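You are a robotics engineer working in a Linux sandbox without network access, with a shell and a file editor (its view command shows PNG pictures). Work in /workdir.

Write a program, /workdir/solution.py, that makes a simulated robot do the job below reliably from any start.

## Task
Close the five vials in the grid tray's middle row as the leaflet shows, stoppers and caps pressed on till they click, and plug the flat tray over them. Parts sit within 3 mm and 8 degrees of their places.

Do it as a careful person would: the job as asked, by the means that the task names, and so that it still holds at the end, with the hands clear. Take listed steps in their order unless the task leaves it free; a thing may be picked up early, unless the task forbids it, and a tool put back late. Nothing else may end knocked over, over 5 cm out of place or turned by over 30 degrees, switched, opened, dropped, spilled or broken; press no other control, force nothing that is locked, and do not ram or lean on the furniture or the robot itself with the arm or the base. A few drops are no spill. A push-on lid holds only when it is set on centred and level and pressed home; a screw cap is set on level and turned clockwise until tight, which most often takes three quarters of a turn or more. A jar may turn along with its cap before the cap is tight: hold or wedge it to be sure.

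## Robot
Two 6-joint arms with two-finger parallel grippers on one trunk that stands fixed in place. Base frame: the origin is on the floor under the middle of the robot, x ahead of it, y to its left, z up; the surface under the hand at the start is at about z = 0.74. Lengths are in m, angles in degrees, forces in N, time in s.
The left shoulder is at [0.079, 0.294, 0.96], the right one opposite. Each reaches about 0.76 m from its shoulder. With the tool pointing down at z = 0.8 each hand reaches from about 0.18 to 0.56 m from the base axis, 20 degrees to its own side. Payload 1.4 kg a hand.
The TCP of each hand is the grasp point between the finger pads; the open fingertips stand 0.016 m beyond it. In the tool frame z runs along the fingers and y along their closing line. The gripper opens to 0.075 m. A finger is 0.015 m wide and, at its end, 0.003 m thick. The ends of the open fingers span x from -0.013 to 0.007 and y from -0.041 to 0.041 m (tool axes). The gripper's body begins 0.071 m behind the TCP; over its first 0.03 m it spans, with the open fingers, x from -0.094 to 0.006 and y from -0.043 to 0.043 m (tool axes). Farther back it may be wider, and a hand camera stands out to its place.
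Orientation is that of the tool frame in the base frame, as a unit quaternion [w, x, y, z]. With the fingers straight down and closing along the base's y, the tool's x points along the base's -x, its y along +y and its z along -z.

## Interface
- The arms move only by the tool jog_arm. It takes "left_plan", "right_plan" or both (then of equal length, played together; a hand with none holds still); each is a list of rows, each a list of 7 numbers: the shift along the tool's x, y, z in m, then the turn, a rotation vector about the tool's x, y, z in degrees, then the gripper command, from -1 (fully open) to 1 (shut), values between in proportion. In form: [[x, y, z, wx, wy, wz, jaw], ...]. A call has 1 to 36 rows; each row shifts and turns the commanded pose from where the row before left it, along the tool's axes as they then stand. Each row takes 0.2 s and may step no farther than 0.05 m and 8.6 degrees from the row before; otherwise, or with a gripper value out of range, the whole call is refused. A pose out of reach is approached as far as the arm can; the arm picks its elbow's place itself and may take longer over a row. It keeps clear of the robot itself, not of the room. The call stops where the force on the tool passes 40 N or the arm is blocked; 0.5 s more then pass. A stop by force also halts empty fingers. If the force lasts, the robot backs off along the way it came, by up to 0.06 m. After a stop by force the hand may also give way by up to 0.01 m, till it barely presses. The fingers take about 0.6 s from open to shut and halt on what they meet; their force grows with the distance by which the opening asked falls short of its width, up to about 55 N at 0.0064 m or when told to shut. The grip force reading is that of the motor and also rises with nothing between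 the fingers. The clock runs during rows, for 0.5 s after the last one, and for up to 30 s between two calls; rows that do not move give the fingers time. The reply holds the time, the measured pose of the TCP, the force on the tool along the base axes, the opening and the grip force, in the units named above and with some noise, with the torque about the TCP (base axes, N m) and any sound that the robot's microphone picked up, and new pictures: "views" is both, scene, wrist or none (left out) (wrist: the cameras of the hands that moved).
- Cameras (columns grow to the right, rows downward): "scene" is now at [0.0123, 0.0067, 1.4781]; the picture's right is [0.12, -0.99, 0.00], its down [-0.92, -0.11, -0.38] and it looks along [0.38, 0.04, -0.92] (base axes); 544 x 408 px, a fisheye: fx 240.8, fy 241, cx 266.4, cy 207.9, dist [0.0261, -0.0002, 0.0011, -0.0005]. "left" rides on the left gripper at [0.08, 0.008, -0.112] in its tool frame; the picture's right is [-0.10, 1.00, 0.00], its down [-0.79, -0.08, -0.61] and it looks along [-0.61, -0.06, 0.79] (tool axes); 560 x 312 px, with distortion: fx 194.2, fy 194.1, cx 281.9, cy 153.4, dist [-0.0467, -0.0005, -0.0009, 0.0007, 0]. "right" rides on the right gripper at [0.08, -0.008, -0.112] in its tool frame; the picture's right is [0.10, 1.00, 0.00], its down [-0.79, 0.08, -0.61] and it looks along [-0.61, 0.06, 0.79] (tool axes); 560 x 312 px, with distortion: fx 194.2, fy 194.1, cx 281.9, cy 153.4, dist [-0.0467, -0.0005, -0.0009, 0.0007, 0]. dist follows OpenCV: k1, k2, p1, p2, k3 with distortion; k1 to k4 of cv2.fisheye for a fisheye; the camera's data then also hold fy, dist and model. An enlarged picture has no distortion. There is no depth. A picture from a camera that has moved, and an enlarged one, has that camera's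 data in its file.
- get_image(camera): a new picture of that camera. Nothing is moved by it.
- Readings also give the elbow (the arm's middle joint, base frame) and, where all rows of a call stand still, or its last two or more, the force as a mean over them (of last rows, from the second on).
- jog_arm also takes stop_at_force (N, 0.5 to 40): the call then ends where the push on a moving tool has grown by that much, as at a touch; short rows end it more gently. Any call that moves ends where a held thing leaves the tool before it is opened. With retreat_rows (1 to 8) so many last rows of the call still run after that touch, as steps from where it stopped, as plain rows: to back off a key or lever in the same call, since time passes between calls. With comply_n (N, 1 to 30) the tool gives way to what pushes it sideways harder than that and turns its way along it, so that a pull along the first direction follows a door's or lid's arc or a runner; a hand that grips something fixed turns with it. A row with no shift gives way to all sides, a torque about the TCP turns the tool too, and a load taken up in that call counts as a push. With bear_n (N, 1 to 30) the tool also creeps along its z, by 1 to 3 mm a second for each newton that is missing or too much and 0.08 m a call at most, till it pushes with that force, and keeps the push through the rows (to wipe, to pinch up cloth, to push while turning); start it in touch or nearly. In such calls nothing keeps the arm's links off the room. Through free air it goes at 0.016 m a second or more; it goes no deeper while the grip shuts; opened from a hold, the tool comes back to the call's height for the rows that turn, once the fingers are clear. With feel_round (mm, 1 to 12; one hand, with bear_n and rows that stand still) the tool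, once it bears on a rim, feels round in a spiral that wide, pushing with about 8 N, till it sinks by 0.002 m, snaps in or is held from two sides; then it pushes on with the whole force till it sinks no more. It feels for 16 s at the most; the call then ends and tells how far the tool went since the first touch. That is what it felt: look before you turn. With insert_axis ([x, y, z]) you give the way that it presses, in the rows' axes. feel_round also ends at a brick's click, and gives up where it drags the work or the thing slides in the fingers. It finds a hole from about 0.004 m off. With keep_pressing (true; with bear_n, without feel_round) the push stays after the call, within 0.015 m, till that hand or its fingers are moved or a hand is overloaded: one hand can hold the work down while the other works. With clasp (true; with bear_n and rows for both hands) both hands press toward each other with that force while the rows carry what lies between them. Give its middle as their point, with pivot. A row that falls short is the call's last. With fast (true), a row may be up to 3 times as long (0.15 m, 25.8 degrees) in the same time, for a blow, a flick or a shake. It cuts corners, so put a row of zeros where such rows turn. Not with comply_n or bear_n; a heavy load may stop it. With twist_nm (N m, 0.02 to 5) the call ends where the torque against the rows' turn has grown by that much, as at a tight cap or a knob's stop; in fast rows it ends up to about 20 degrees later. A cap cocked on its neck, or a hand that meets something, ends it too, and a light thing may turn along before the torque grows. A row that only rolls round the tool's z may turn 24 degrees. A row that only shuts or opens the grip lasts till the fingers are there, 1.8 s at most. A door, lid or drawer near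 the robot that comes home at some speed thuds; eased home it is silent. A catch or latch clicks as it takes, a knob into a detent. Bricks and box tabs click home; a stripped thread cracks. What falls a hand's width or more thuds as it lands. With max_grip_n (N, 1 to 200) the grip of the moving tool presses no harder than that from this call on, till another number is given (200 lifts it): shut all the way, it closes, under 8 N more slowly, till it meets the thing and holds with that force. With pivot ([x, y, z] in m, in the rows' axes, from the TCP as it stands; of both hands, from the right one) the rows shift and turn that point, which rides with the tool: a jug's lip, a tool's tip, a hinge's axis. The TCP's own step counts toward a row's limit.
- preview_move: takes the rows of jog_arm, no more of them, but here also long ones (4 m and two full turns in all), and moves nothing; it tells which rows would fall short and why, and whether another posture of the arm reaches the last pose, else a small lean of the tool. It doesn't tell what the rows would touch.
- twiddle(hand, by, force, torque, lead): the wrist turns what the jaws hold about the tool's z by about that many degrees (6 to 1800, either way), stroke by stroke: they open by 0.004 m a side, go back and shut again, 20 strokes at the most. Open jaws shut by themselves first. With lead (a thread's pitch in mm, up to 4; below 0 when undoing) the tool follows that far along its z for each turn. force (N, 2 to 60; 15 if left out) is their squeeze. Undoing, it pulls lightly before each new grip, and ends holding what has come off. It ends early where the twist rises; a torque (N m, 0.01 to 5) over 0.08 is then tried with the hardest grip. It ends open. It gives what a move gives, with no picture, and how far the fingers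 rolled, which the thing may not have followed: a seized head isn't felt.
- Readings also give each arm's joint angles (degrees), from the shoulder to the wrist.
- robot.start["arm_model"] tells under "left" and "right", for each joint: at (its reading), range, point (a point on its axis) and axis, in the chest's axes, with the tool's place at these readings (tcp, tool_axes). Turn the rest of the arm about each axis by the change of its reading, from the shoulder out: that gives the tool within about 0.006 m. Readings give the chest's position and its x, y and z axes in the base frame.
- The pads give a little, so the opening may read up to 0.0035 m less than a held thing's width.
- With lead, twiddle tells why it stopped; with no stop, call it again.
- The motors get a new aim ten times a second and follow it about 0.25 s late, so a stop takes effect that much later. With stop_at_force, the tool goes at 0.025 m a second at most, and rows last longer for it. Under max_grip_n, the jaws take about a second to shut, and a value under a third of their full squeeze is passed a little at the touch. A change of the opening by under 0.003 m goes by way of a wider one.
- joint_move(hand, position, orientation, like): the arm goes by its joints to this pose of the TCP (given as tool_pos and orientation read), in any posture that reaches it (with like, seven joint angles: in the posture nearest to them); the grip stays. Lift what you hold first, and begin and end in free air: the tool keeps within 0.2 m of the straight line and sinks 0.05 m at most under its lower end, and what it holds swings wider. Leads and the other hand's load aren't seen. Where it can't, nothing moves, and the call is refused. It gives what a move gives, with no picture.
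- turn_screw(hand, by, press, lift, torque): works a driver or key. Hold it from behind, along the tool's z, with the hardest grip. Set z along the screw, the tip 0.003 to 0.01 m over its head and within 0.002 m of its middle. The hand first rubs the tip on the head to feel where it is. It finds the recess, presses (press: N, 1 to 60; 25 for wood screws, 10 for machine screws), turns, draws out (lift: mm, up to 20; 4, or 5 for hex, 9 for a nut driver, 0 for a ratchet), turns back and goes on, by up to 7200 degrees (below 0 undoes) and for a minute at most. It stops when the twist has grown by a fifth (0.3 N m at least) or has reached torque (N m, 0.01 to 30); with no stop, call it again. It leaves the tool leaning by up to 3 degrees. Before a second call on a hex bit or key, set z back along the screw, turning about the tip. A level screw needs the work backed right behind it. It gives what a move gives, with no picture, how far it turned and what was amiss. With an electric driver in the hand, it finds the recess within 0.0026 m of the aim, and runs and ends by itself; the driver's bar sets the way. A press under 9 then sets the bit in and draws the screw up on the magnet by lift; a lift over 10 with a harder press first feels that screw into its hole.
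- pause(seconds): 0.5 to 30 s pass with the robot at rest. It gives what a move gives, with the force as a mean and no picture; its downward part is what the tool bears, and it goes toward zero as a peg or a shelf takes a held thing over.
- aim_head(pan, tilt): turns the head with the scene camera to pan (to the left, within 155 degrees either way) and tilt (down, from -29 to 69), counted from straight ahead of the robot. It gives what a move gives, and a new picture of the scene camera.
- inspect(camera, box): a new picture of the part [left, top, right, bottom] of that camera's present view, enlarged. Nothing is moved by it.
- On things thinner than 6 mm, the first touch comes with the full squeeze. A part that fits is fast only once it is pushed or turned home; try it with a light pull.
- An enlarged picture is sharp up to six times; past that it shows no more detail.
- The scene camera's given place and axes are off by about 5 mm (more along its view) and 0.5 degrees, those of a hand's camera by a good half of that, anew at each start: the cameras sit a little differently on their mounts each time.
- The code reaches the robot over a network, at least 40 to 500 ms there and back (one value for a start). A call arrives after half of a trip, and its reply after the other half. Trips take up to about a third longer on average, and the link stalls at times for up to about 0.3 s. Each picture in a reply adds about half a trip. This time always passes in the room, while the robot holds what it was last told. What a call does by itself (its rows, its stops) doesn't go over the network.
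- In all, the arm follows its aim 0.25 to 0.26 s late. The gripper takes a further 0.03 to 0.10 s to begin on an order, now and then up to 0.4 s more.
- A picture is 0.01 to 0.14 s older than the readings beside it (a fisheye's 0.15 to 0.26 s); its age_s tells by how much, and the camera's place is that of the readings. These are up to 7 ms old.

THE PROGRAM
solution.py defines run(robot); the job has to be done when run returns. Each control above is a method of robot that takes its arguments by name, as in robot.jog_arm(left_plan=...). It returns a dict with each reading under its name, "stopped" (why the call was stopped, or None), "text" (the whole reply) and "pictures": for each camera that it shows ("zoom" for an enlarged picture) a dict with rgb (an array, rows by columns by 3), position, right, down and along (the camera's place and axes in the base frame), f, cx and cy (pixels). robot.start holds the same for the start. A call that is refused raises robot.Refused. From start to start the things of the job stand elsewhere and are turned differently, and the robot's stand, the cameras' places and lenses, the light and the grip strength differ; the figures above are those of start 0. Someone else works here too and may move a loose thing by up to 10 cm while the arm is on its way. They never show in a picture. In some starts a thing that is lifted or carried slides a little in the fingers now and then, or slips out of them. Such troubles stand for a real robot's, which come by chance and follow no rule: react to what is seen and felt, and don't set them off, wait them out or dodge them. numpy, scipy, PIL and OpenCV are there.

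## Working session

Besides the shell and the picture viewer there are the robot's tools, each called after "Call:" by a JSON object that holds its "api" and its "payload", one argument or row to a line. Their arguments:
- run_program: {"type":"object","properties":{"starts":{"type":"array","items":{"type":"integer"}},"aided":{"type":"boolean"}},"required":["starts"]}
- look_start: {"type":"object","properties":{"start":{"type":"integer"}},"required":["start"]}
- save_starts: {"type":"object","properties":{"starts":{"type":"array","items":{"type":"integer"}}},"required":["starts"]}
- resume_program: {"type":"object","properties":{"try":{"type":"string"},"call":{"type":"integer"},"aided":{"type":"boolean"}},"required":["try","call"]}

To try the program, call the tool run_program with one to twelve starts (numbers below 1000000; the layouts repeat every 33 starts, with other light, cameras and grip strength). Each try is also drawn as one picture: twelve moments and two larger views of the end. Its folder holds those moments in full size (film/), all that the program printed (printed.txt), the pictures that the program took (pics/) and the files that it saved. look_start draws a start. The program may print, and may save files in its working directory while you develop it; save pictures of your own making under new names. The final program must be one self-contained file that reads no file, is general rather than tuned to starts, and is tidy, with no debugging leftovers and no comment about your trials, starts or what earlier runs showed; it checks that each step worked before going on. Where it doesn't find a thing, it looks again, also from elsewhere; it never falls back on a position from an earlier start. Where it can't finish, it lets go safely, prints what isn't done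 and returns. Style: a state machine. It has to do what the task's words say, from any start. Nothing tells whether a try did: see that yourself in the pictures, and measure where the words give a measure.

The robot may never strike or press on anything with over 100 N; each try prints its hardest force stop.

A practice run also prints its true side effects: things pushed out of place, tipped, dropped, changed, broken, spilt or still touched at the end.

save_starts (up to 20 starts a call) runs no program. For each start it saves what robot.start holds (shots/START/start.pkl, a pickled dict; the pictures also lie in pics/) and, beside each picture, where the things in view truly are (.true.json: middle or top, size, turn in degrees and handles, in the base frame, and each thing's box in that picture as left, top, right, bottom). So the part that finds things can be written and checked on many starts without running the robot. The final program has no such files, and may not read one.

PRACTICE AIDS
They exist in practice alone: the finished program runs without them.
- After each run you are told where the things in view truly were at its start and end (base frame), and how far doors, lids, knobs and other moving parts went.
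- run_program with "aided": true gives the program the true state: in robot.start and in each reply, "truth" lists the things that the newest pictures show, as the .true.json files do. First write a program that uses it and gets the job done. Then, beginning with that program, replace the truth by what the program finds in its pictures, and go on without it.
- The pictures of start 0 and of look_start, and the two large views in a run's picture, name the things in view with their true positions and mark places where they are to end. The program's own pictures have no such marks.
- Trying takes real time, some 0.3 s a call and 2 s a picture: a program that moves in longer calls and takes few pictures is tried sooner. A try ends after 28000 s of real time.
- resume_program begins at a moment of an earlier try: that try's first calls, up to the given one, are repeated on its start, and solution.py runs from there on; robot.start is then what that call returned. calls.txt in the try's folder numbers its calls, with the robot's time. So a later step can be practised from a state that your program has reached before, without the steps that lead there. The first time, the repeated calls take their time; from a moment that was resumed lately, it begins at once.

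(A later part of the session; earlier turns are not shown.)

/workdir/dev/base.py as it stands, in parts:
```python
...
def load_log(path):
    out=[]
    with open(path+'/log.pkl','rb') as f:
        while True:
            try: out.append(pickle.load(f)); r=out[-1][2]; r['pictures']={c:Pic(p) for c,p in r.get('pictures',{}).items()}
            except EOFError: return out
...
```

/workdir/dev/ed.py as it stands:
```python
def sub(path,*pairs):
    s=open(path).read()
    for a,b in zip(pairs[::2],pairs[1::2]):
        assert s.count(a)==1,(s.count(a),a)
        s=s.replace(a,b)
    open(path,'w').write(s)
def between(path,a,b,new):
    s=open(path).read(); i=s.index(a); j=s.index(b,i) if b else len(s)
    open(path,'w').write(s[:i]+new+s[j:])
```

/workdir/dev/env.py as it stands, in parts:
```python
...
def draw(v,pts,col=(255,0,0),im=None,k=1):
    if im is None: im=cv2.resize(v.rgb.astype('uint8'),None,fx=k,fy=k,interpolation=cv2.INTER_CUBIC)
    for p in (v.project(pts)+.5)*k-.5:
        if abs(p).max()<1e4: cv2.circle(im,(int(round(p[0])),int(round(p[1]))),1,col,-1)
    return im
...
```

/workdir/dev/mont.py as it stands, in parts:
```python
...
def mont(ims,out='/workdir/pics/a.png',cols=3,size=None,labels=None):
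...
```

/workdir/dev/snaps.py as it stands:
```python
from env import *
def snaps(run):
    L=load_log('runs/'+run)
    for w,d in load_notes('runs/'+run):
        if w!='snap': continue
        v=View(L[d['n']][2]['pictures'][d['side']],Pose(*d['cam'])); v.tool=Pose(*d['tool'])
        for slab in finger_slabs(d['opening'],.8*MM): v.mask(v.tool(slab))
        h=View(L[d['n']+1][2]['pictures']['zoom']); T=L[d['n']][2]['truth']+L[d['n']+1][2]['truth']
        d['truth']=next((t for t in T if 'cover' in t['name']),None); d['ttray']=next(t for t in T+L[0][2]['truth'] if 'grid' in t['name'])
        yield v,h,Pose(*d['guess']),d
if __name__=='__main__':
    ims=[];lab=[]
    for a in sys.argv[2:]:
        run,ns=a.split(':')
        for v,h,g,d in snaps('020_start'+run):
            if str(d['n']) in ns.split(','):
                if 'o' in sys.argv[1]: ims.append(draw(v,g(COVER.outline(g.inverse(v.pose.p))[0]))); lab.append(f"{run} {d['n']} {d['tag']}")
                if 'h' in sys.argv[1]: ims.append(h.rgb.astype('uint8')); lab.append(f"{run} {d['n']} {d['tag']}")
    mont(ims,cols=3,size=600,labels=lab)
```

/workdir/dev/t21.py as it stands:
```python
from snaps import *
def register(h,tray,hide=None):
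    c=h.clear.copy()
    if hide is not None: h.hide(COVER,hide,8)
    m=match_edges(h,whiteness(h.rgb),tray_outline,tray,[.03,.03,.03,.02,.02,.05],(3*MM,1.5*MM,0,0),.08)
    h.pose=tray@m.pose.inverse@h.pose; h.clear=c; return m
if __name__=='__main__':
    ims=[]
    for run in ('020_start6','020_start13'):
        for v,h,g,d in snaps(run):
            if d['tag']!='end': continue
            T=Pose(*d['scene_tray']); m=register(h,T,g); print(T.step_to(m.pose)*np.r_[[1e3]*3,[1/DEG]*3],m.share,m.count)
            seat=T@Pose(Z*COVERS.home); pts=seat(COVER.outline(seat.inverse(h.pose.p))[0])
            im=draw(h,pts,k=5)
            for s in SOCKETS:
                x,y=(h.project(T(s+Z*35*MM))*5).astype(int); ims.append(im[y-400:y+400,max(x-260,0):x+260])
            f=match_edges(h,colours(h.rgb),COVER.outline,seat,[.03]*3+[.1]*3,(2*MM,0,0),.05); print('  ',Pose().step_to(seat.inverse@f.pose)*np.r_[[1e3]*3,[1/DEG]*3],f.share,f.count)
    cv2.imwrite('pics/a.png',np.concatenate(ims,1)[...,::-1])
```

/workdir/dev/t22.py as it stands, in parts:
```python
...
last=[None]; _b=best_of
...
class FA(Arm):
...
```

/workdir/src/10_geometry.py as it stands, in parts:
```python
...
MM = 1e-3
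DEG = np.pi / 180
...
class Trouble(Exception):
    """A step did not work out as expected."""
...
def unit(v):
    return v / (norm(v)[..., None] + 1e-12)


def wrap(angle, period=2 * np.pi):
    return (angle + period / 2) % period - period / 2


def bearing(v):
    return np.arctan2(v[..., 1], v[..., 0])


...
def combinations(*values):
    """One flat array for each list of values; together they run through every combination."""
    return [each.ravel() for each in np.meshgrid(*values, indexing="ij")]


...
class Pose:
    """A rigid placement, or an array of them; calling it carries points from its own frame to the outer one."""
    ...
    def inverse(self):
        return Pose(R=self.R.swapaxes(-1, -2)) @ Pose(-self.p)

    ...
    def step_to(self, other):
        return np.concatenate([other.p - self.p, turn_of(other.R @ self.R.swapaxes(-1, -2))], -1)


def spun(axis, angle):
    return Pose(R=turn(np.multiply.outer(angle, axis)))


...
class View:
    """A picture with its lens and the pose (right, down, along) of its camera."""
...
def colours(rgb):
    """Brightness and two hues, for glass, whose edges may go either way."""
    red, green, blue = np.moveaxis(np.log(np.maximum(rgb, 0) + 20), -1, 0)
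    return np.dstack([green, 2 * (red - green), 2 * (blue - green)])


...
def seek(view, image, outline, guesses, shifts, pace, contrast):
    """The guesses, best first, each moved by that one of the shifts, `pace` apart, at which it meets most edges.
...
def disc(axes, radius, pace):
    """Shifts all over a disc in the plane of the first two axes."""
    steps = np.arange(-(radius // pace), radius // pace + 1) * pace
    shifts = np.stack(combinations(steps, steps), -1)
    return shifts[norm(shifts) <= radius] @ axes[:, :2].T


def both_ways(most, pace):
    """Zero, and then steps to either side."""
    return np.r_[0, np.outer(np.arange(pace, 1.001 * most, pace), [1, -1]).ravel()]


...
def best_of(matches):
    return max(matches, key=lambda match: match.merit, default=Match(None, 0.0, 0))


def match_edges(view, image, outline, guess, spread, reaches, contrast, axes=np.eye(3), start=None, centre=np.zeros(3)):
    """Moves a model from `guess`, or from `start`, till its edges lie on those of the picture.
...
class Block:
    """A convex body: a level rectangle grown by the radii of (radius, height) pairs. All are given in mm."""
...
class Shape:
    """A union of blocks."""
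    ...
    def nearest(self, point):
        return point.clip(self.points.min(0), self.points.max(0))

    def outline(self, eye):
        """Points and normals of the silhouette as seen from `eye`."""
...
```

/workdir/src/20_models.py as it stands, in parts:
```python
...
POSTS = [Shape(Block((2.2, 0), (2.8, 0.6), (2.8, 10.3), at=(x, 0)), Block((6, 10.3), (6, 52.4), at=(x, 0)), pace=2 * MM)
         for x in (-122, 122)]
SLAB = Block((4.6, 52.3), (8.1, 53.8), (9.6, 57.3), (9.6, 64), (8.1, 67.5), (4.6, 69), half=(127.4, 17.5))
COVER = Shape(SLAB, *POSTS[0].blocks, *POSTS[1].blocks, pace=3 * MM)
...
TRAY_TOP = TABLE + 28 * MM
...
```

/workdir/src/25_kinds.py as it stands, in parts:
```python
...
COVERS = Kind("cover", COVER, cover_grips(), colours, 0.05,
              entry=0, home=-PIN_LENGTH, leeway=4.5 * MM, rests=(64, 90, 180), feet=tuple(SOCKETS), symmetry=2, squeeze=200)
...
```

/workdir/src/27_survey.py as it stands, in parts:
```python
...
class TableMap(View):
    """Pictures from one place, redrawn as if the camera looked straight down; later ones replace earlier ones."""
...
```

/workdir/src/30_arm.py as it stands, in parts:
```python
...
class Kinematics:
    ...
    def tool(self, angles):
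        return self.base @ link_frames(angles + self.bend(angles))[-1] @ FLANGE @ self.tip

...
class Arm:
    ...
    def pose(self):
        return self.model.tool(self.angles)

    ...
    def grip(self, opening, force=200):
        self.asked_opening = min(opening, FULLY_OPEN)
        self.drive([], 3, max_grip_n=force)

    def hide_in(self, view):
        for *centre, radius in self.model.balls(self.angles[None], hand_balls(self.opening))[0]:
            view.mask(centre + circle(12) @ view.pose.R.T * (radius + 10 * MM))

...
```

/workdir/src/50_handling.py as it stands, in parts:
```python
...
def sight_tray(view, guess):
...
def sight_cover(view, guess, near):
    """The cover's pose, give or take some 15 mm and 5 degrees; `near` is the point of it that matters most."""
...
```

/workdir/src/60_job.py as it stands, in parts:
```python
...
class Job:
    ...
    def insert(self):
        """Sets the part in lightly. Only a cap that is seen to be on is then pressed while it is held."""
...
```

```bash
cd /workdir && cat dev/t11.py dev/t9.py; ls runs | tail -40; nproc; cat runs/020_start6/printed.txt | tail -40
```

```text
"""offline planner: t11.py s|c RUNS  (s: all small parts from the first survey; c: the cover)"""
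from env import *
import time,pickle
from multiprocessing import Pool
class R: pass
def surveys(L):
    return [[View(L[i][2]['pictures']['scene'])]+[View(r['pictures']['zoom']) for n,k,r in L[i+1:i+7]] for i in range(len(L)) if L[i][0]=='aim_head' and L[i+1][0]=='inspect' and i<20]
def gname(g): return {165:'rim',120:'post',540:'width'}[round(g.widths*1e4)]
def one(run):
    L=load_log('runs/'+run.split('/')[-1]); R.start=L[0][2]; o=[]
    S=Scene(surveys(L)[0],np.zeros(5)); A=[Arm(R,h) for h in ('left','right')]
    o.append(f'{run.split("/")[-1]} tray {S.tray.p[:2]*1e3}')
    for kind in SMALL_PARTS:
        seats={i:S.tray@Pose(HOLES[i]+Z*kind.home) for i in range(5)}; out=[]; t0=time.time(); n=0
        while seats and 's' in sys.argv[1] and n<4:
            p=Planner(S,kind,A,0,n).choose(S.loose(kind),seats)
            if not np.isfinite(p.cost): out.append('NONE'); break
            out.append(f'{p.arm.side[0]}{p.seat}:{p.cost:.1f}/{180-p.grip.poses.tilt/DEG:.0f}')
            S.things=S.without(p.part.p)
            if p.seat is None: S.things.append(Thing(kind.shape,p.target)); n+=1
            else:
                del seats[p.seat]; n=0
                if kind is VIALS: S.things.append(Thing(CLOSED_VIAL,S.tray@Pose(HOLES[p.seat])))
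        S.things=[t for t in S.things if t.shape is not kind.shape]
        if out: o.append(' '.join(['   ',kind.name,*out,str(round(time.time()-t0,1))]))
    if 'c' in sys.argv[1]:
        S.things=[t for t in S.things if t.shape is not CLOSED_VIAL]+[Thing(CLOSED_VIAL,S.tray@Pose(h)) for h in HOLES[:5]]
        for i in range(4):
            t0=time.time(); p=Planner(S,COVERS,A,0,i).choose(S.loose(COVERS),{0:S.tray@Pose(Z*COVERS.home)})
            if not np.isfinite(p.cost): o.append(f'    cover NONE {S.loose(COVERS)[0].tilt/DEG:.0f}'); break
            q=lambda t:' '.join(str(int(x)) for x in p.arm.model.solve(t@p.grip.poses)/DEG)
            o.append(f'    {p.arm.side[0]} {p.cost:.1f} {p.part.tilt/DEG:.0f}->{p.target.tilt/DEG:.0f} {gname(p.grip)} {p.grip.poses(Z*.012)[0]*1e3:.0f} [{q(p.part)}] [{q(p.target)}] {time.time()-t0:.0f}s')
            if p.seat is not None: break
            S.things=S.without(p.part.p)+[Thing(COVER,p.target)]
    return '\n'.join(o)
if __name__=='__main__':
    with Pool(2) as P:
        for r in P.imap(one,sys.argv[2:]): print(r,flush=True)
from env import *
import time
ims=[]
for s in [int(a) for a in sys.argv[1:]] or (0,1,2,3,4,5,7,8,9,10,14,16):
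    L=load_log(f'runs/005_start{s}'); t0=time.time(); pass
    V=[View(L[2][2]['pictures']['scene'])]+[View(r['pictures']['zoom']) for n,k,r in L[3:9]]
    S=Scene(V,np.zeros(5)); M=S.map
    print(s,[len(S.loose(k)) for k in SMALL_PARTS+(COVERS,)],len(S.things),[ (t.pose.p*1e3,round(bearing(t.pose.R[:,0])/DEG,1)) for t in S.things if t.shape is STAND],round(time.time()-t0,1))
    im=M.rgb.clip(0,255).astype('uint8'); im[M.top==0]//=2
    for x in S.things[1:]: draw(M,x.pose(x.shape.outline(x.pose.inverse(M.pose.p))[0]),(255,0,0) if x.shape in (TRAY,LEAFLET,COVER,STAND,VIAL,CAP,STOPPER) else (255,0,255),im)
    ims.append(im[::-1,::-1])
mont(ims,cols=4,size=500)
008_start7
009_start1
010_start4
011_start4
012_start4
013_start4
014_start7
015_start16
016_start2
016_start4
017_start0
017_start1
017_start10
017_start14
017_start16
017_start3
017_start5
017_start7
018_start0
018_start1
018_start10
018_start14
018_start16
018_start3
018_start5
018_start7
019_start1
019_start10
019_start14
019_start16
019_start3
019_start5
019_start7
020_start0
020_start1
020_start11
020_start13
020_start19
020_start6
021_start13
2
   plan left seat 2 cost 6.1 part [ 578.  -150.1  747.6] tilt 4 slant 60 [-67.3   0.   64.7] [-55.  73. -49.  24.  49. -45.] [ -3.  66. -42.  55. -60.  79.]
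#9 t=10 CALIBRATE cover [3 3 3 3 3]
   learn 5.8 0.2
   learn 5.7 0.7
   learn 3.2 2.0
   learn 3.8 0.9
   learn 2.9 1.3
   learn 3.6 1.9
   learn 3.1 1.3
#25 t=74 SURVEY cover [3 3 3 3 3]
   seen [5, 5, 5, 1] tray [590.2  86.7 768. ] 92.9
   errors [-0.8  0.1 -0.5  3.2  2.8 -2.3 -0.  -0.3 -0.3 -0.1 -0.3] [10.6 -1.8 -0.8] mount [-1.3 -0.7  1.6]
#33 t=81 CHOOSE cover [3 3 3 3 3]
   plan left seat 2 cost 4.9 part [ 577.9 -150.1  747.6] tilt 4 slant 55 [-66.9   0.   65.3] [-54.  72. -50.  29.  43. -47.] [ -3.  61. -34.  50. -57.  81.]
#33 t=81 PICK cover [3 3 3 3 3]
    #36 snap rest [ 577.4 -148.   782.1] 3.5 ([0.58, -0.142, 0.779], 0, -172.0) F [ 1.9 -2.3  1.8] w 68.0
    #42 snap rest [ 577.4 -148.   782.1] 3.5 ([0.58, -0.142, 0.779], 0, -172.0) F [-4.6  7.6  1. ] w 68.0
    #55 snap held [ 579.4 -148.7  785. ] 4.1 ([0.58, -0.143, 0.78], 0, -172.0) F [-2.8  3.9  1.2] w 53.9
#57 t=120 CARRY cover [3 3 3 3 3]
    #60 snap brought [586.8  93.7 851.7] 2.4 ([0.589, 0.101, 0.847], 6, 94.0) F [-0.4  0.6 -0.5] w 53.9
    #62 tray [-0.4 -0.9  0.3] [-0.3 -0.1 -0.3] tilt 0.3 0.66 153
#62 t=131 ALIGN cover [3 3 3 3 3]
    #64 tray [-0.   0.8 -0.4] [-0.   0.1  0. ] tilt 0.3 0.61 180
    #65 snap held [589.8  85.3 810.3] 0.5 ([0.593, 0.091, 0.806], 3, 93.0) F [-8.9 -0.9 -1. ] w 53.9
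    #73 tray [1.4 3.  1.1] [ 0.  -0.2  0.4] tilt 0.3 0.63 189
#73 t=142 INSERT cover [3 3 3 3 3]
    lower (3.3 -0.7 15.4|-2) (3.3 -1.1 13.8|-3) (1.9 0.0 14.9|-2) (0.0 0.6 14.8|-0) (0.0 1.0 13.5|2) (0.6 0.3 12.7|3) (2.6 0.2 13.2|3) (1.5 0.6 12.6|4) (2.0 0.6 12.8|6) (1.1 1.0 12.5|6) (4.2 0.5 13.7|7) (2.5 1.2 13.6|8) P(3.5 0.7 13.4|7) P(2.1 0.9 12.4|11) turn 4.0 w 54.0
    #88 tray [-1.6  2.  -7. ] [ 0.7  0.4 -0.1] tilt 0.5 0.64 194
    #89 snap held [591.1  91.4 804.9] 4.8 ([0.593, 0.094, 0.803], 3, 93.0) F [-8.  -1.9 10.8] w 54.0
#91 t=159 ALIGN cover [3 3 3 3 3]
    #93 tray [ 0.2 -3.8  4.8] [-0.3 -0.2 -0.2] tilt 0.1 0.64 191
    #94 snap held [591.1  86.  809.2] 1.8 ([0.593, 0.092, 0.805], 2, 93.0) F [4.  1.1 0.2] w 53.9
    #102 tray [-0.1 -1.  -0.2] [-0.2 -0.1 -0. ] tilt 0.1 0.65 196
#102 t=170 INSERT cover [3 3 3 3 3]
    lower (-1.6 -0.4 15.7|2) (-0.7 -0.6 14.8|3) (-0.2 -1.0 10.2|1) (-1.8 0.2 4.6|-2) (0.1 -0.8 3.6|1) (1.5 -0.9 2.1|0) (0.6 -0.6 1.5|1) (0.6 -0.5 1.2|2) (1.0 -0.6 0.4|5) (0.3 -0.5 -0.2|8) turn 0.3 w 53.9
    #113 tray [ 0.1  2.  -1.8] [0.1 0.2 0.2] tilt 0.1 0.47 141
    #114 snap held [589.1  87.1 790.2] 1.0 ([0.591, 0.09, 0.792], 0, 93.0) F [-10.5  -0.1   8. ] w 53.9
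    #118 snap end [589.6  86.9 790.7] 0.1 ([0.591, 0.09, 0.791], 0, 93.0) F [ 1.4  0.1 -2.5] w 63.6
                                                                                                                                                                                                                                                                                                                                                                                                                                                                                                                                                                                                                                                                                                                                                                                                                                                                                                                                                                                                                                                                                                                                                                                                                                                                                                                                                                                                                                                                                                                                                                                                                                                                                                                                                                                                                                                                                                                                                                                                                                                                                                                                                                                                                                                                                                                                                                                            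                                                                                                                                                                                                                                                                                                                                                                                                                                                                                                                                                                                                                                                                                                                            
END; [3 3 3 3 3]; False; {'pick': 1, 'insert': 2}
```

```bash
cd /workdir && export OMP_NUM_THREADS=1 OPENBLAS_NUM_THREADS=1 && python3 dev/t21.py && time python3 dev/t22.py h
```

```text
[-4.4 -0.8  5.5  0.1  0.2  0.1] 0.9810126582278481 155
   [ 0.1 -0.2  1.7 -1.5 -0.6  0.7] 0.8582995951417004 212
[-5.9 -1.5  7.3 -0.   0.1 -0. ] 0.8994082840236687 152
   [-0.3 -1.   1.3 -1.8 -0.   0. ] 0.8506224066390041 205

1 89 0.84 167 [-0.3 -0.1  1. ] lean [3.5 1.6] 3.8/2 low 1.2 top 1.3 tray [0. 0. 0.]
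1 94 0.90 177 [-0.1 -0.2  1.8] lean [-0.6  1.6] 1.7/0 low -1.0 top 4.0 tray [ 0.3  0.1 -0.1]
1 112 0.90 189 [1.7 0.6 0.6] lean [-4.1 -0.5] 4.1/3 low 0.9 top 2.8 tray [ 0.6  0.3 -0.1]
1 117 0.91 179 [0.9 0.5 0.7] lean [-1.1 -0.6] 1.3/0 low -0.1 top 2.0 tray [ 0.5  0.3 -0. ]
1 138 0.91 189 [ 0.1 -0.1  1.9] lean [-3.5  0.3] 3.5/2 low 2.8 top 1.2 tray [0.4 0.  0.2]
1 141 0.92 185 [ 0.2 -0.1  2. ] lean [-3.7  0.6] 3.7/2 low 2.3 top 2.1 tray [ 0.3 -0.2  0. ]
6 60 0.81 123 [ 8.8  0.1 -8. ] lean [ 0.3 -3.3] 3.3/6 low -3.5 top -11.9 tray [0.3 0.1 0. ]
6 65 0.97 138 [-2.1  0.1  2.5] lean [-2.9 -0.8] 3.0/3 low 6.4 top 0.7 tray [-0.  -0.1  0. ]
6 89 0.97 141 [-5.   0.6  5.6] lean [-2.2  0.2] 2.2/3 low 6.4 top 6.7 tray [0.4 0.1 0. ]
6 94 0.95 138 [-2.5 -0.3  3.4] lean [-1.4 -0.6] 1.5/2 low 5.8 top 2.5 tray [0.4 0.1 0. ]
6 114 0.96 139 [ 0.3 -0.7  0.8] lean [-1.6  0.4] 1.6/0 low 0.2 top 3.1 tray [ 0.1 -0.   0. ]
6 118 0.91 177 [-0.5 -0.7  2.6] lean [-1.3  0.6] 1.4/0 low 0.7 top 4.1 tray [ 0.1 -0.   0. ]
11 49 0.64 93 [ 1.7  0.6 -0.8] lean [5.2 1.2] 5.4/6 low 3.8 top -4.4 tray [0.4 0.2 0. ]
11 54 0.82 111 [1.2 0.5 0.1] lean [ 3.9 -0. ] 3.9/5 low 4.5 top -2.9 tray [0.5 0.3 0. ]
11 73 0.84 113 [-0.2  0.8  1.9] lean [ 3.7 -0.7] 3.8/4 low 1.9 top 2.2 tray [0.4 0.1 0. ]
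11 78 0.84 114 [2.  0.6 0.2] lean [ 2.9 -0.1] 2.9/4 low 3.5 top -3.0 tray [0.6 0.3 0. ]
11 94 0.84 111 [1.5 0.9 1.1] lean [ 3.4 -0.7] 3.5/4 low 1.1 top 1.4 tray [0.7 0.4 0. ]
11 97 0.84 115 [1.2 0.3 0.7] lean [ 3.2 -0.9] 3.4/4 low 0.3 top 1.4 tray [ 0.3  0.2 -0. ]
13 51 0.65 100 [0.4 0.  0.6] lean [ 0.7 -3.4] 3.4/4 low 1.8 top -0.0 tray [-0.1  0.1  0. ]
13 56 0.93 132 [-1.4 -0.2  2.3] lean [-0.8  0.3] 0.9/1 low 4.3 top 1.7 tray [-0.3  0.  -0. ]
13 79 0.96 129 [-0.3  0.1  2.2] lean [-1.6  0.8] 1.8/0 low 0.1 top 4.0 tray [-0.3 -0.1 -0. ]
13 83 0.90 188 [-1.   0.3  3.1] lean [-1.5  0.3] 1.6/0 low 1.8 top 3.9 tray [-0.4 -0.1  0. ]
19 128 0.81 187 [-2.   0.4  2.8] lean [4.1 3.6] 5.5/5 low 5.7 top 1.8 tray moved
19 133 0.81 185 [-1.3  0.3  3.1] lean [-0.   0.6] 0.6/1 low 2.3 top 2.9 tray [-0.1  0.2  0.2]
19 151 0.86 194 [-1.1 -0.2  2.8] lean [-3.4 -2.9] 4.5/3 low 2.9 top 3.2 tray [0.6 0.3 0.1]
19 156 0.83 188 [-1.7  0.4  3.6] lean [0.3 0.2] 0.3/1 low 4.6 top 2.6 tray [0.2 0.1 0.1]
19 173 0.87 196 [-0.4 -0.3  2.8] lean [-1.8  0.1] 1.9/0 low 2.0 top 3.3 tray [0.4 0.2 0.1]
19 176 0.86 195 [-1.5  0.2  2.5] lean [-1.7 -0.8] 1.8/0 low 1.3 top 5.4 tray [0.3 0.1 0. ]
numpy/_core/fromnumeric.py:3860: RuntimeWarning: Mean of empty slice.
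  return _methods._mean(a, axis=axis, dtype=dtype,
numpy/_core/_methods.py:136: RuntimeWarning: invalid value encountered in divide
  ret = um.true_divide(

real	0m7.791s
user	0m11.924s
sys	0m0.462s
```

View /workdir/pics/a.png

```text
The path /workdir/pics/a.png does not exist. Please provide a valid path.
```

```bash
cd /workdir && export OMP_NUM_THREADS=1 OPENBLAS_NUM_THREADS=1 && python3 dev/t21.py
```

```text
[-4.4 -0.8  5.5  0.1  0.2  0.1] 0.9810126582278481 155
   [ 0.1 -0.2  1.7 -1.5 -0.6  0.7] 0.8582995951417004 212
[-5.9 -1.5  7.3 -0.   0.1 -0. ] 0.8994082840236687 152
   [-0.3 -1.   1.3 -1.8 -0.   0. ] 0.8506224066390041 205
```

View /workdir/pics/a.png

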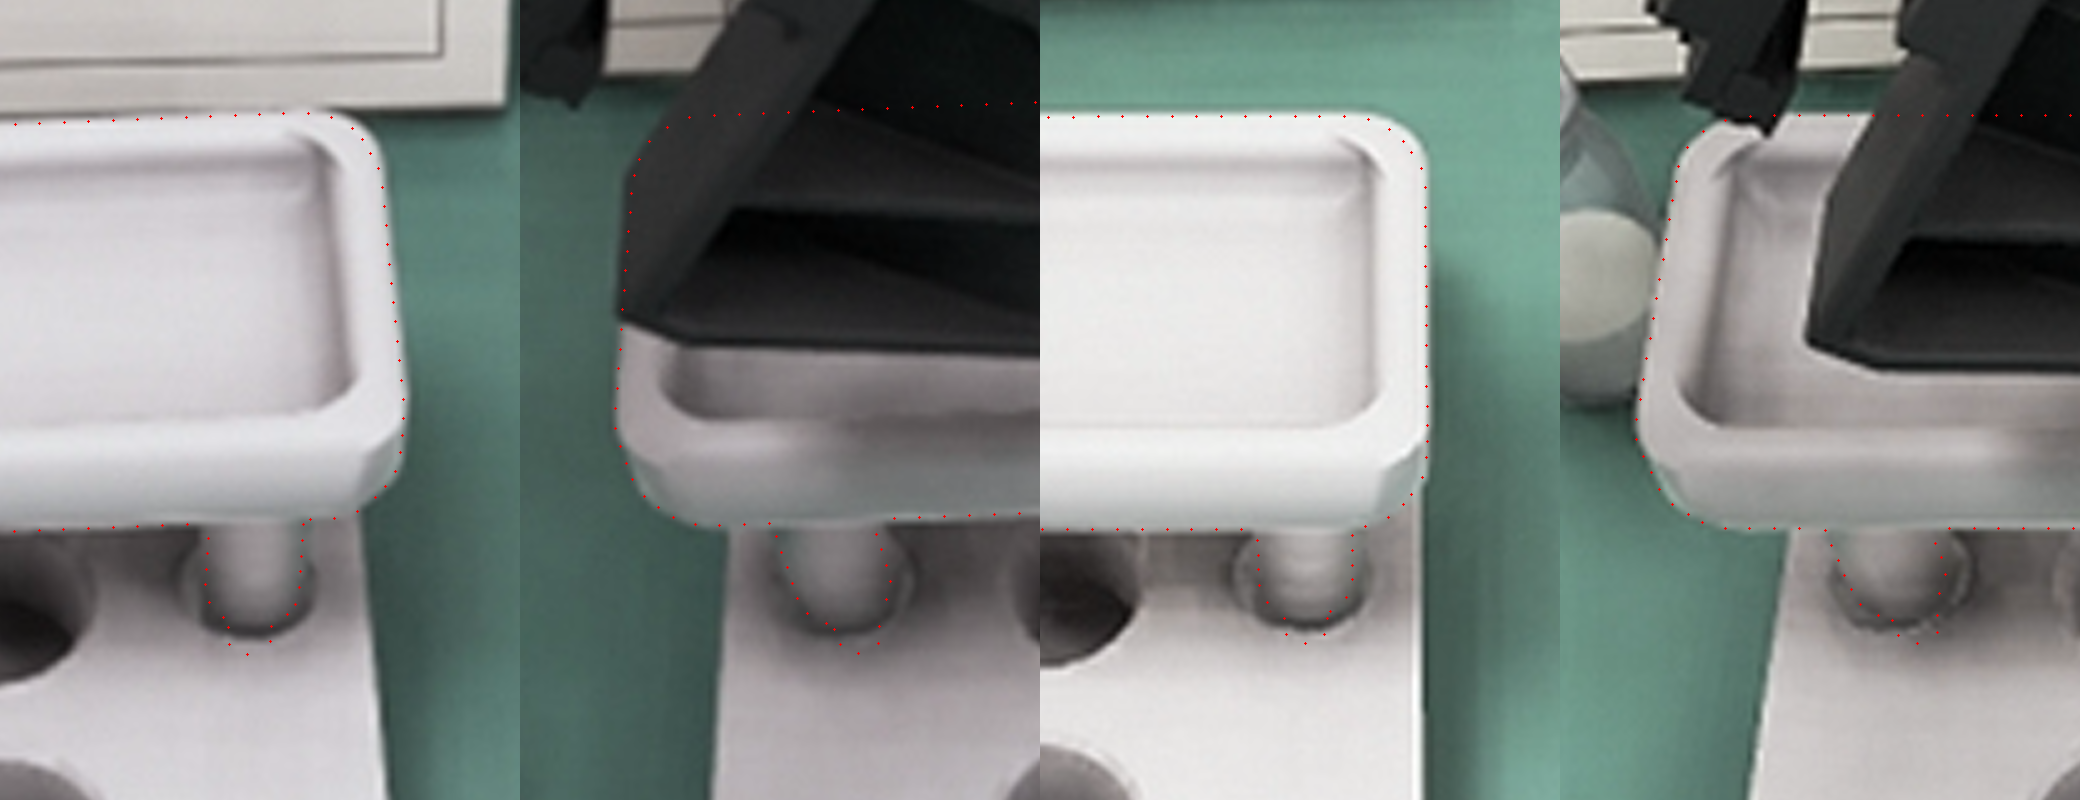

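```bash
cd /workdir && export OMP_NUM_THREADS=1 OPENBLAS_NUM_THREADS=1 && cat > dev/t23.py <<'E'
from t22 import *
import warnings
data=[]
for run,ns in (('1',(94,117)),('6',(114,118)),('13',(79,83)),('19',(173,176))):
    L=load_log('runs/020_start'+run); reg=None
    for v,h,g,d in snaps('020_start'+run):
        if d['n'] not in ns: continue
        T=Pose(*d['scene_tray'])
        if reg is None:
            i=max(i for i in range(d['n']) if L[i][0]=='aim_head'); V=[View(L[i][2]['pictures']['scene'])]+[View(r['pictures']['zoom']) for n,k,r in L[i+1:i+7]]
            env.TableMap.PACE=.7*MM; C=TableMap(V,T.p,.18); reg=T@sight_tray(C,T).inverse@h.pose
        h.pose=reg; FA(d).hide_in(h); t=d['truth']
        print(run,d['n'],t['centre'],t['foot_top_z'],d['ttray']['centre'])
        if abs(t['foot_top_z'][0]-.757)<.002: data.append((h,T@Pose(Z*COVERS.home)))
def slab(rt,rb,rc,hx,hy,top=69,bot=52.3):
    a=np.array([0,45,90])*DEG
    prof=[(rc-rb+rb*np.sin(x),bot+rb-rb*np.cos(x)) for x in a]+[(rc-rt+rt*np.cos(x),top-rt+rt*np.sin(x)) for x in a]
    return Shape(Block(*prof,half=(hx-rc,hy-rc)),*POSTS[0].blocks,*POSTS[1].blocks,pace=3*MM)
for par in [(5,5,9.6,137,27.1),(2.5,5,9.6,137,27.1),(2.5,5,8,137,27.1),(2.5,2.5,8,137,27.1),(2.5,4,8,137.3,27.2),(3,5,8,137.3,27.2),(3,3,8,137.3,27),(3,6,8,137.3,27.3),(2,6,8,137.2,27.2)]:
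    S=slab(*par); E=[]
    for h,seat in data:
        f=match_edges(h,colours(h.rgb),partial(lambda eye:tuple(x[S.outline(eye)[0][:,2]>10.4*MM] for x in S.outline(eye))),seat,[.03]*3+[.1]*3,(2*MM,0,0),.05,centre=SLAB.centre)
        c=Pose(SLAB.centre); E.append(np.r_[Pose().step_to((seat@c).inverse@f.pose@c)*np.r_[[1e3]*3,[1/DEG]*3],f.share*100])
    print(par,np.mean(E,0),np.std(E,0))
E
P=2 python3 dev/t23.py x 2>&1 | grep -v -i "warning\|return _m\|ret = "
```

```text
1 94 [0.573, -0.026, 0.811] [0.776, 0.847] [0.569, -0.024, 0.754]
1 117 [0.57, -0.028, 0.803] [0.768, 0.838] [0.569, -0.024, 0.754]
6 114 [0.591, 0.09, 0.792] [0.757, 0.826] [0.591, 0.09, 0.754]
6 118 [0.591, 0.09, 0.791] [0.757, 0.826] [0.591, 0.09, 0.754]
13 79 [0.547, 0.13, 0.791] [0.757, 0.826] [0.547, 0.131, 0.754]
13 83 [0.547, 0.13, 0.791] [0.757, 0.826] [0.547, 0.131, 0.754]
19 173 [0.624, -0.07, 0.802] [0.768, 0.837] [0.62, -0.07, 0.754]
19 176 [0.625, -0.07, 0.803] [0.768, 0.837] [0.62, -0.07, 0.754]
(5, 5, 9.6, 137, 27.1) [-0.59  0.43  0.39 -1.51 -0.44  0.41 93.67] [0.13 0.76 1.03 0.39 0.49 0.41 0.64]
(2.5, 5, 9.6, 137, 27.1) [-0.67 -1.07 -2.12  0.73 -0.3   0.33 93.25] [0.2  1.42 1.55 0.28 0.19 0.2  1.39]
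(2.5, 5, 8, 137, 27.1) [-0.67 -1.87 -3.07  0.58 -0.46  0.44 92.57] [0.17 0.83 0.89 0.19 0.24 0.24 1.46]
(2.5, 2.5, 8, 137, 27.1) [-0.8  -3.89 -4.57  2.68 -0.59  0.56 92.42] [0.49 2.83 3.13 0.53 0.3  0.16 2.13]
(2.5, 4, 8, 137.3, 27.2) [-0.44 -3.44 -4.6   1.62 -0.57  0.53 92.75] [0.25 0.87 0.98 0.2  0.3  0.24 1.41]
(3, 5, 8, 137.3, 27.2) [-0.42 -2.35 -3.5   0.36 -0.4   0.39 91.99] [0.19 0.53 0.68 0.21 0.37 0.36 1.72]
(3, 3, 8, 137.3, 27) [-0.44 -3.05 -3.66  1.54 -0.51  0.48 92.66] [0.2  0.6  0.64 0.13 0.32 0.32 1.56]
(3, 6, 8, 137.3, 27.3) [-0.34 -1.84 -3.24 -0.23 -0.4   0.38 91.98] [0.18 1.09 1.45 0.4  0.31 0.26 2.51]
(2, 6, 8, 137.2, 27.2) [-0.45 -2.14 -3.9   0.32 -0.56  0.52 93.21] [0.14 0.32 0.64 0.21 0.32 0.31 0.37]
```

```bash
cd /workdir && export OMP_NUM_THREADS=1 OPENBLAS_NUM_THREADS=1 && python3 - <<'E'
import sys; sys.path.insert(0,'dev')
from ed import *
sub('src/20_models.py',"SLAB = Block((4.6, 52.3), (8.1, 53.8), (9.6, 57.3), (9.6, 64), (8.1, 67.5), (4.6, 69), half=(127.4, 17.5))",
"SLAB = Block((4.6, 52.3), (8.1, 53.8), (9.6, 57.3), (9.6, 65.7), (8.6, 68), (6.3, 69), half=(127.2, 17.5))")
E
cat > dev/t24.py <<'E'
from t22 import *
ims=[];lab=[]
for s in (0,1,6,11,13,19):
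    for v,h,g,d in snaps(f'020_start{s}'):
        if d['tag']!='rest': continue
        T=Pose(*d['scene_tray']); t=d['truth']
        try: p=sight_cover(v,g,COVER.nearest(g.inverse(v.tool.p)),*eval(sys.argv[1]))
        except Trouble: p=last[0].pose
        e=lambda p:(p(COVER.centre)-t['centre']-T.p+np.r_[d['ttray']['centre'][:2],TRAY_TOP])*1e3
        n=COVER.nearest(g.inverse(v.tool.p))
        print(f"{s} {d['n']} {last[0].share:.2f} {last[0].count} {e(g)}->{e(p)} at grip {(p(n)-g(n))@g.R*1e3} tilt {g.tilt/DEG:.1f} {p.tilt/DEG:.1f}/{t.get('tilt')} yaw {wrap(bearing(p.R[:,0])/DEG-t['yaw'],180):.1f}")
        im=draw(v,g(COVER.outline(g.inverse(v.pose.p))[0]),(0,0,255)); ims.append(draw(v,p(COVER.outline(p.inverse(v.pose.p))[0]),im=im)); lab.append(f"{s} {d['n']}")
mont(ims,cols=4,size=500,labels=lab)
E
python3 dev/t24.py '()' 2>&1 | grep -v -i "warning\|return _m\|ret = "
```

```text
0 42 0.75 164 [ 1.4 -1.2  0.8]->[-2.1 -8.8 -5.1] at grip [-2.7  8.3  3.2] tilt 179.9 176.7/180 yaw -1.3
0 48 0.75 181 [ 1.4 -1.2  0.8]->[-1.6 -2.2 -2.6] at grip [-2.8  1.2  1.9] tilt 179.9 178.9/180 yaw -0.6
1 35 0.98 177 [ 1.6 -4.5  0.3]->[ 3.1  0.6 -3.2] at grip [-2.8  3.  -5.2] tilt 90.3 89.2/90 yaw 0.3
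1 40 0.97 155 [ 1.6 -4.5  0.3]->[ 6.   2.  -4.3] at grip [-6.   3.9 -6. ] tilt 90.3 88.6/90 yaw 0.2
1 75 1.00 160 [-0.3 -2.7  0.3]->[ 0.8 -1.4 -3.8] at grip [ 0.3  4.4 -1.6] tilt 89.2 89.9/90 yaw 0.2
1 79 0.99 149 [-0.3 -2.7  0.3]->[-0.6  1.4 -4.6] at grip [ 4.4  4.4 -2. ] tilt 89.2 89.6/90 yaw -0.0
6 36 0.92 206 [-1.7 -2.7  3.1]->[-3.7 -2.7  3.3] at grip [-1.6 -1.8  0.9] tilt 3.5 0.6/0 yaw -0.5
6 42 0.90 200 [-1.7 -2.7  3.1]->[-0.1 -0.5  2.4] at grip [ 2.2 -1.5 -0.2] tilt 3.5 0.4/0 yaw 1.1
11 36 0.99 138 [-1.  -4.5  2.7]->[-6.1  0.6  0.6] at grip [-5.1  1.8 -2. ] tilt 5.4 0.5/0 yaw -0.1
11 40 0.93 149 [-1.  -4.5  2.7]->[ 3.9 -0.8 -1.1] at grip [ 5.1  1.2 -3.7] tilt 5.4 0.8/0 yaw -0.1
13 37 0.98 186 [-0.3 -1.4  5. ]->[ 1.7 -0.8  0.6] at grip [ 2.3  0.8 -3.8] tilt 0.6 0.5/0 yaw -0.1
13 42 0.73 153 [-0.3 -1.4  5. ]->[ 8.2 -3.8  0.2] at grip [ 9.3 -2.1 -4.4] tilt 0.6 0.8/0 yaw 0.7
19 37 1.00 162 [-4.1  0.2  4.9]->[-7.4  1.5  1.4] at grip [-3.8  0.8 -3.7] tilt 1.8 1.1/0 yaw 0.0
19 41 0.97 185 [-4.1  0.2  4.9]->[19.8 -6.6 -3.6] at grip [24.  -3.3 -8.4] tilt 1.8 3.5/0 yaw -0.0
19 74 0.70 133 [-2.4 -1.5  2.9]->[-0.8  7.5 -0.2] at grip [ 1.2 10.6 -1.7] tilt 3.0 5.5/0 yaw -0.1
19 80 0.64 133 [-2.4 -1.5  2.9]->[-5.6  4.1 -0.4] at grip [-2.3  3.2 -5.2] tilt 3.0 0.5/0 yaw 2.8
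19 114 1.00 164 [-3.1  0.3  2.6]->[-1.5  0.8 -1. ] at grip [ 0.3  4.4 -1.2] tilt 89.1 90.0/90 yaw 0.1
19 118 1.00 159 [-3.1  0.3  2.6]->[-2.5 -0.6 -1.1] at grip [-1.3  4.  -1. ] tilt 89.1 89.2/90 yaw 0.1
```

View /workdir/pics/a.png

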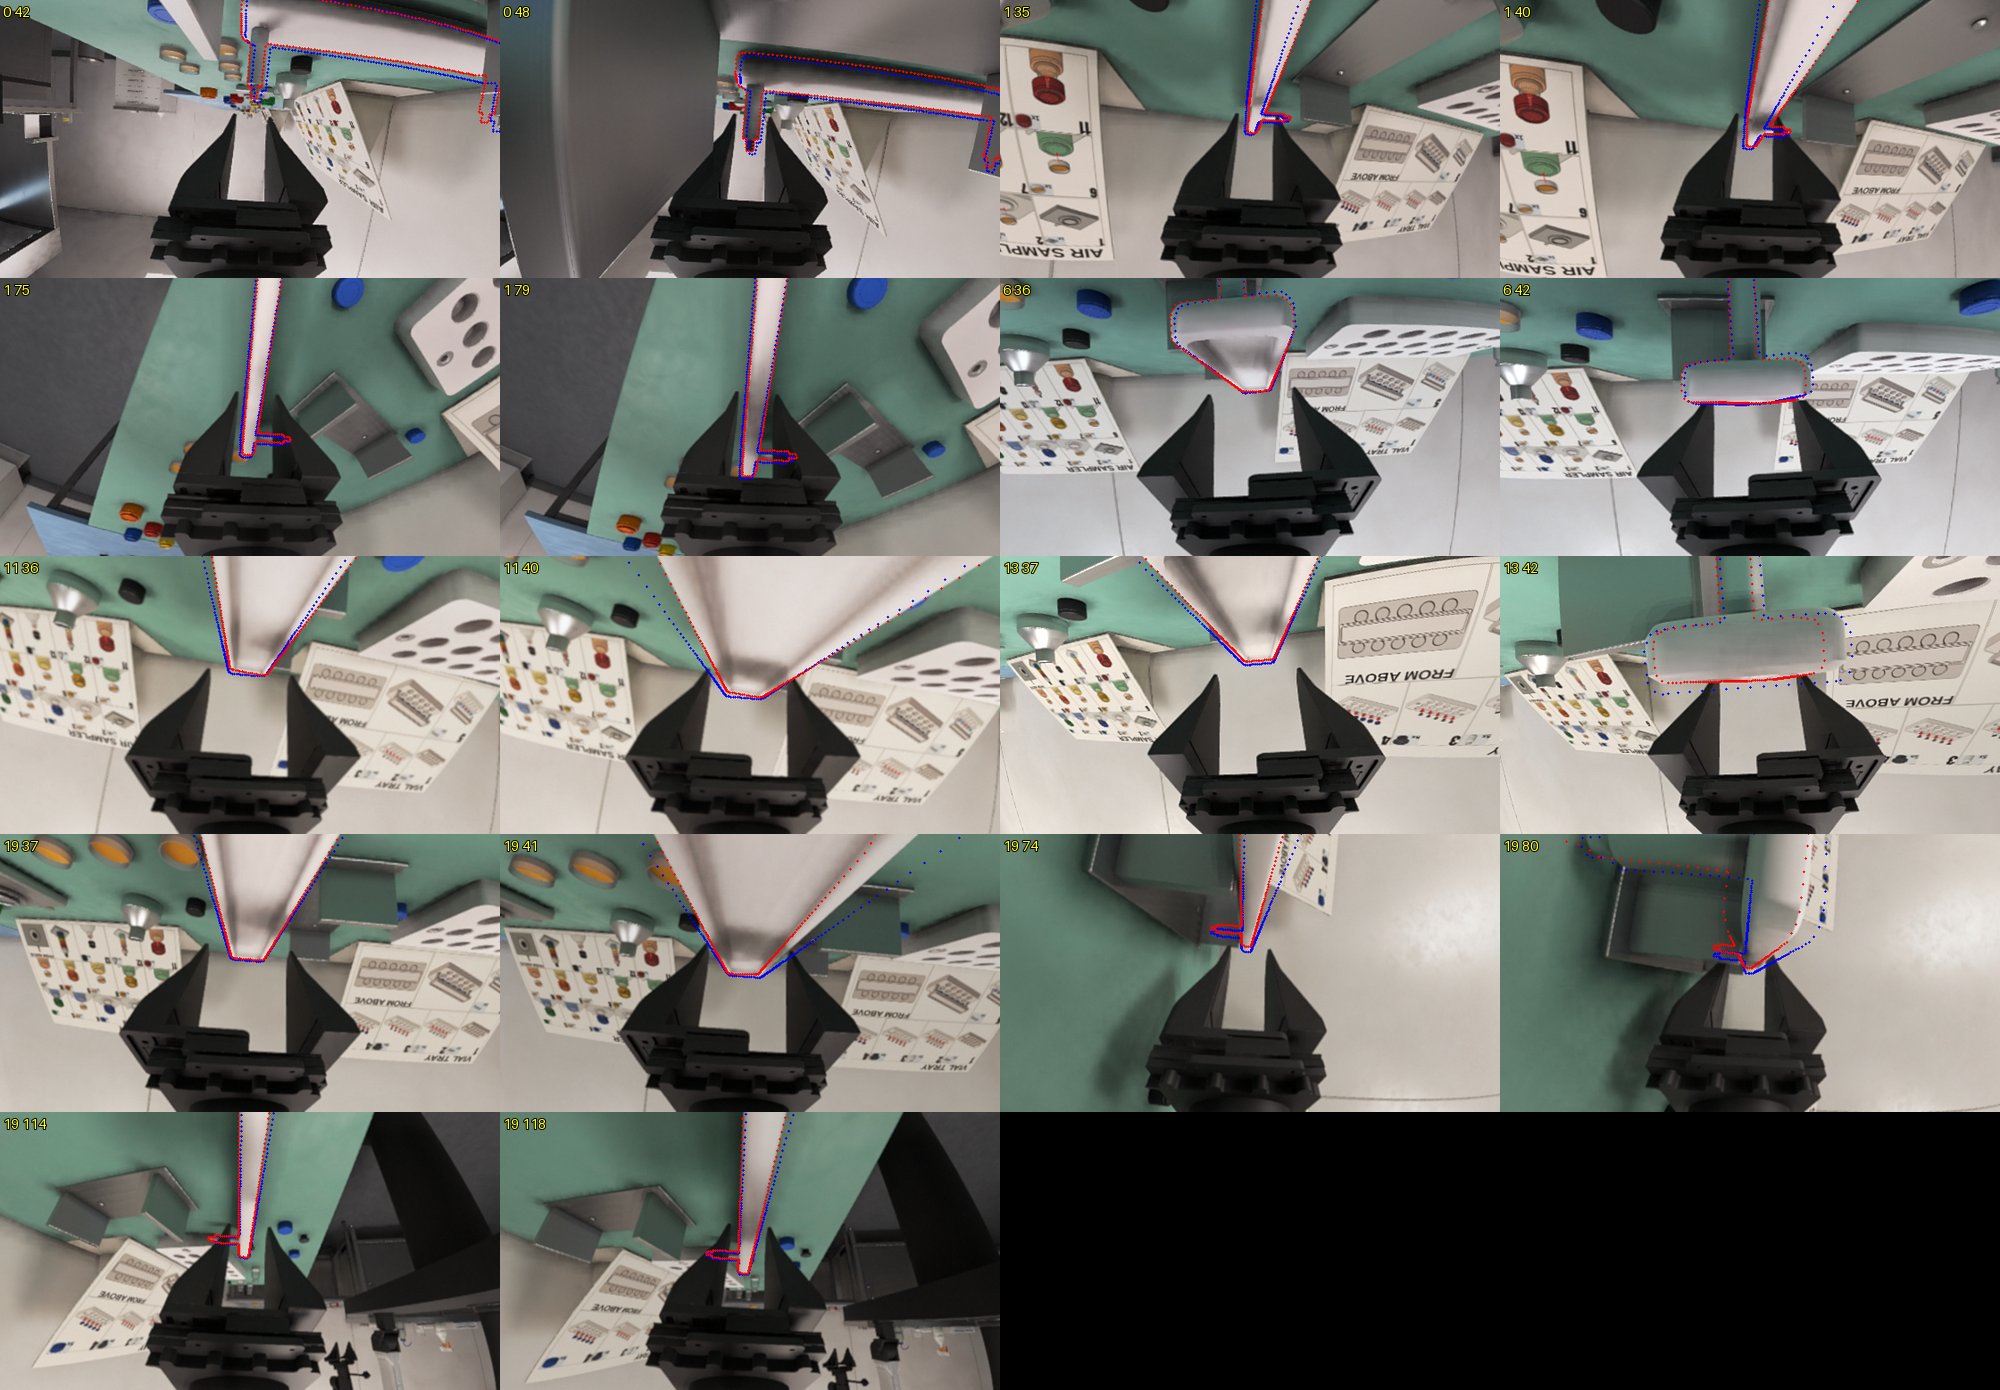

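```bash
cd /workdir && export OMP_NUM_THREADS=1 OPENBLAS_NUM_THREADS=1 && python3 - <<'E'
import sys; sys.path.insert(0,'dev')
from ed import *
between('src/50_handling.py','def sight_cover','def follow_tray','''def sight_cover(view, guess, near=SLAB.centre, spread=(2 * MM, 3 * MM, 3 * MM, 0.04, 0.012, 0.012)):
    """The cover's pose, within some 15 mm and 6 degrees of the guess; the spread holds at its point `near`."""
    image, pivot = colours(view.rgb), Pose(guess(near))
    sight = unit(pivot.p - view.pose.p)
    angle, depth = combinations(both_ways(8 * DEG, DEG), both_ways(8 * MM, 8 * MM))
    guesses = pivot @ spun(sight, angle) @ pivot.inverse @ guess + np.outer(depth, sight)
    starts = seek(view, image, COVER.outline, guesses, disc(view.pose.R, 18 * MM, 1.5 * MM), 1.5 * MM, COVERS.contrast)
    match = best_of(match_edges(view, image, COVER.outline, guess, spread, (3 * MM, 1.5 * MM, 0, 0), COVERS.contrast,
                                guess.R, start, near) for start in starts[:6])
    if match.share < 0.5:
        raise Trouble("the cover is not where it should be")
    return match.pose


def sight_held_cover(view, tool, grip):
    """The pads fix where the cover is along their closing line, and keep its length square to that."""
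    closing = abs(grip.R[:, 1])
    spread = np.r_[np.where(closing > 0.7, 1.2 * MM, 0.03), np.where(abs(np.cross(X, closing)) > 0.7, 0.008, 0.15)]
    return tool.inverse @ sight_cover(view, tool @ grip.inverse, COVER.nearest(grip.p), spread)


''')
E
python3 dev/t24.py '()' 2>&1 | grep -v -i "warning\|return _m\|ret = " | awk 'NR%2==1'; grep -n "snap" dev/c1.py | head -5
```

```text
0 42 0.79 143 [ 1.4 -1.2  0.8]->[-1.7  2.3 -2.3] at grip [-2.7 -3.1  1.6] tilt 179.9 179.1/180 yaw -0.5
1 35 0.92 163 [ 1.6 -4.5  0.3]->[ 0.4 -0.3 -1.7] at grip [ 0.   1.6 -4.6] tilt 90.3 89.7/90 yaw 0.3
1 75 1.00 158 [-0.3 -2.7  0.3]->[ 0.3 -0.7 -2.3] at grip [ 1.1  3.1 -1.4] tilt 89.2 90.1/90 yaw 0.2
6 36 0.91 203 [-1.7 -2.7  3.1]->[-3.4 -2.9  3.1] at grip [-1.4 -1.6  0.6] tilt 3.5 0.4/0 yaw -0.5
11 36 0.93 133 [-1.  -4.5  2.7]->[-1.9 -1.   0.9] at grip [-0.8  2.6 -1.7] tilt 5.4 4.1/0 yaw -0.1
13 37 0.98 184 [-0.3 -1.4  5. ]->[-0.6 -0.2  0.7] at grip [-0.   0.7 -3.7] tilt 0.6 0.3/0 yaw -0.1
19 37 0.99 163 [-4.1  0.2  4.9]->[-4.1  1.2  1.3] at grip [-0.4  0.8 -3.7] tilt 1.8 1.2/0 yaw 0.0
19 74 0.69 134 [-2.4 -1.5  2.9]->[-2.2  0.3 -0.5] at grip [-0.1  2.  -3.6] tilt 3.0 2.8/0 yaw 0.1
19 114 1.00 165 [-3.1  0.3  2.6]->[-1.7  0.7  0. ] at grip [ 0.4  2.9 -1.3] tilt 89.1 89.6/90 yaw 0.1
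3:def _snap(arm,tag,guess):
6:    R.note('snap',dict(n=n,tag=tag,cam=(v.pose.p,v.pose.R),tool=(v.tool.p,v.tool.R),guess=(guess.p,guess.R),opening=arm.opening,side=arm.side,tray=(_J[0].tray.p,_J[0].tray.R),scene_tray=(_J[0].scene.tray.p,_J[0].scene.tray.R),angles=arm.angles,errors=arm.model.errors,width=_J[0].plan.grip.widths))
7:    print('    #%d snap'%n,tag,guess(COVER.centre)*1e3,'%.1f'%(guess.tilt/DEG),t and (t['centre'],t.get('tilt'),t.get('yaw')),'F',arm.force,'w %.1f'%(arm.opening*1e3))
8:def sight_resting(arm,kind,guess,radius): _snap(arm,'rest',guess); return guess
10:    held=_J[0].plan.grip.poses.inverse; _snap(arm,'held',arm.pose@held); return held
```

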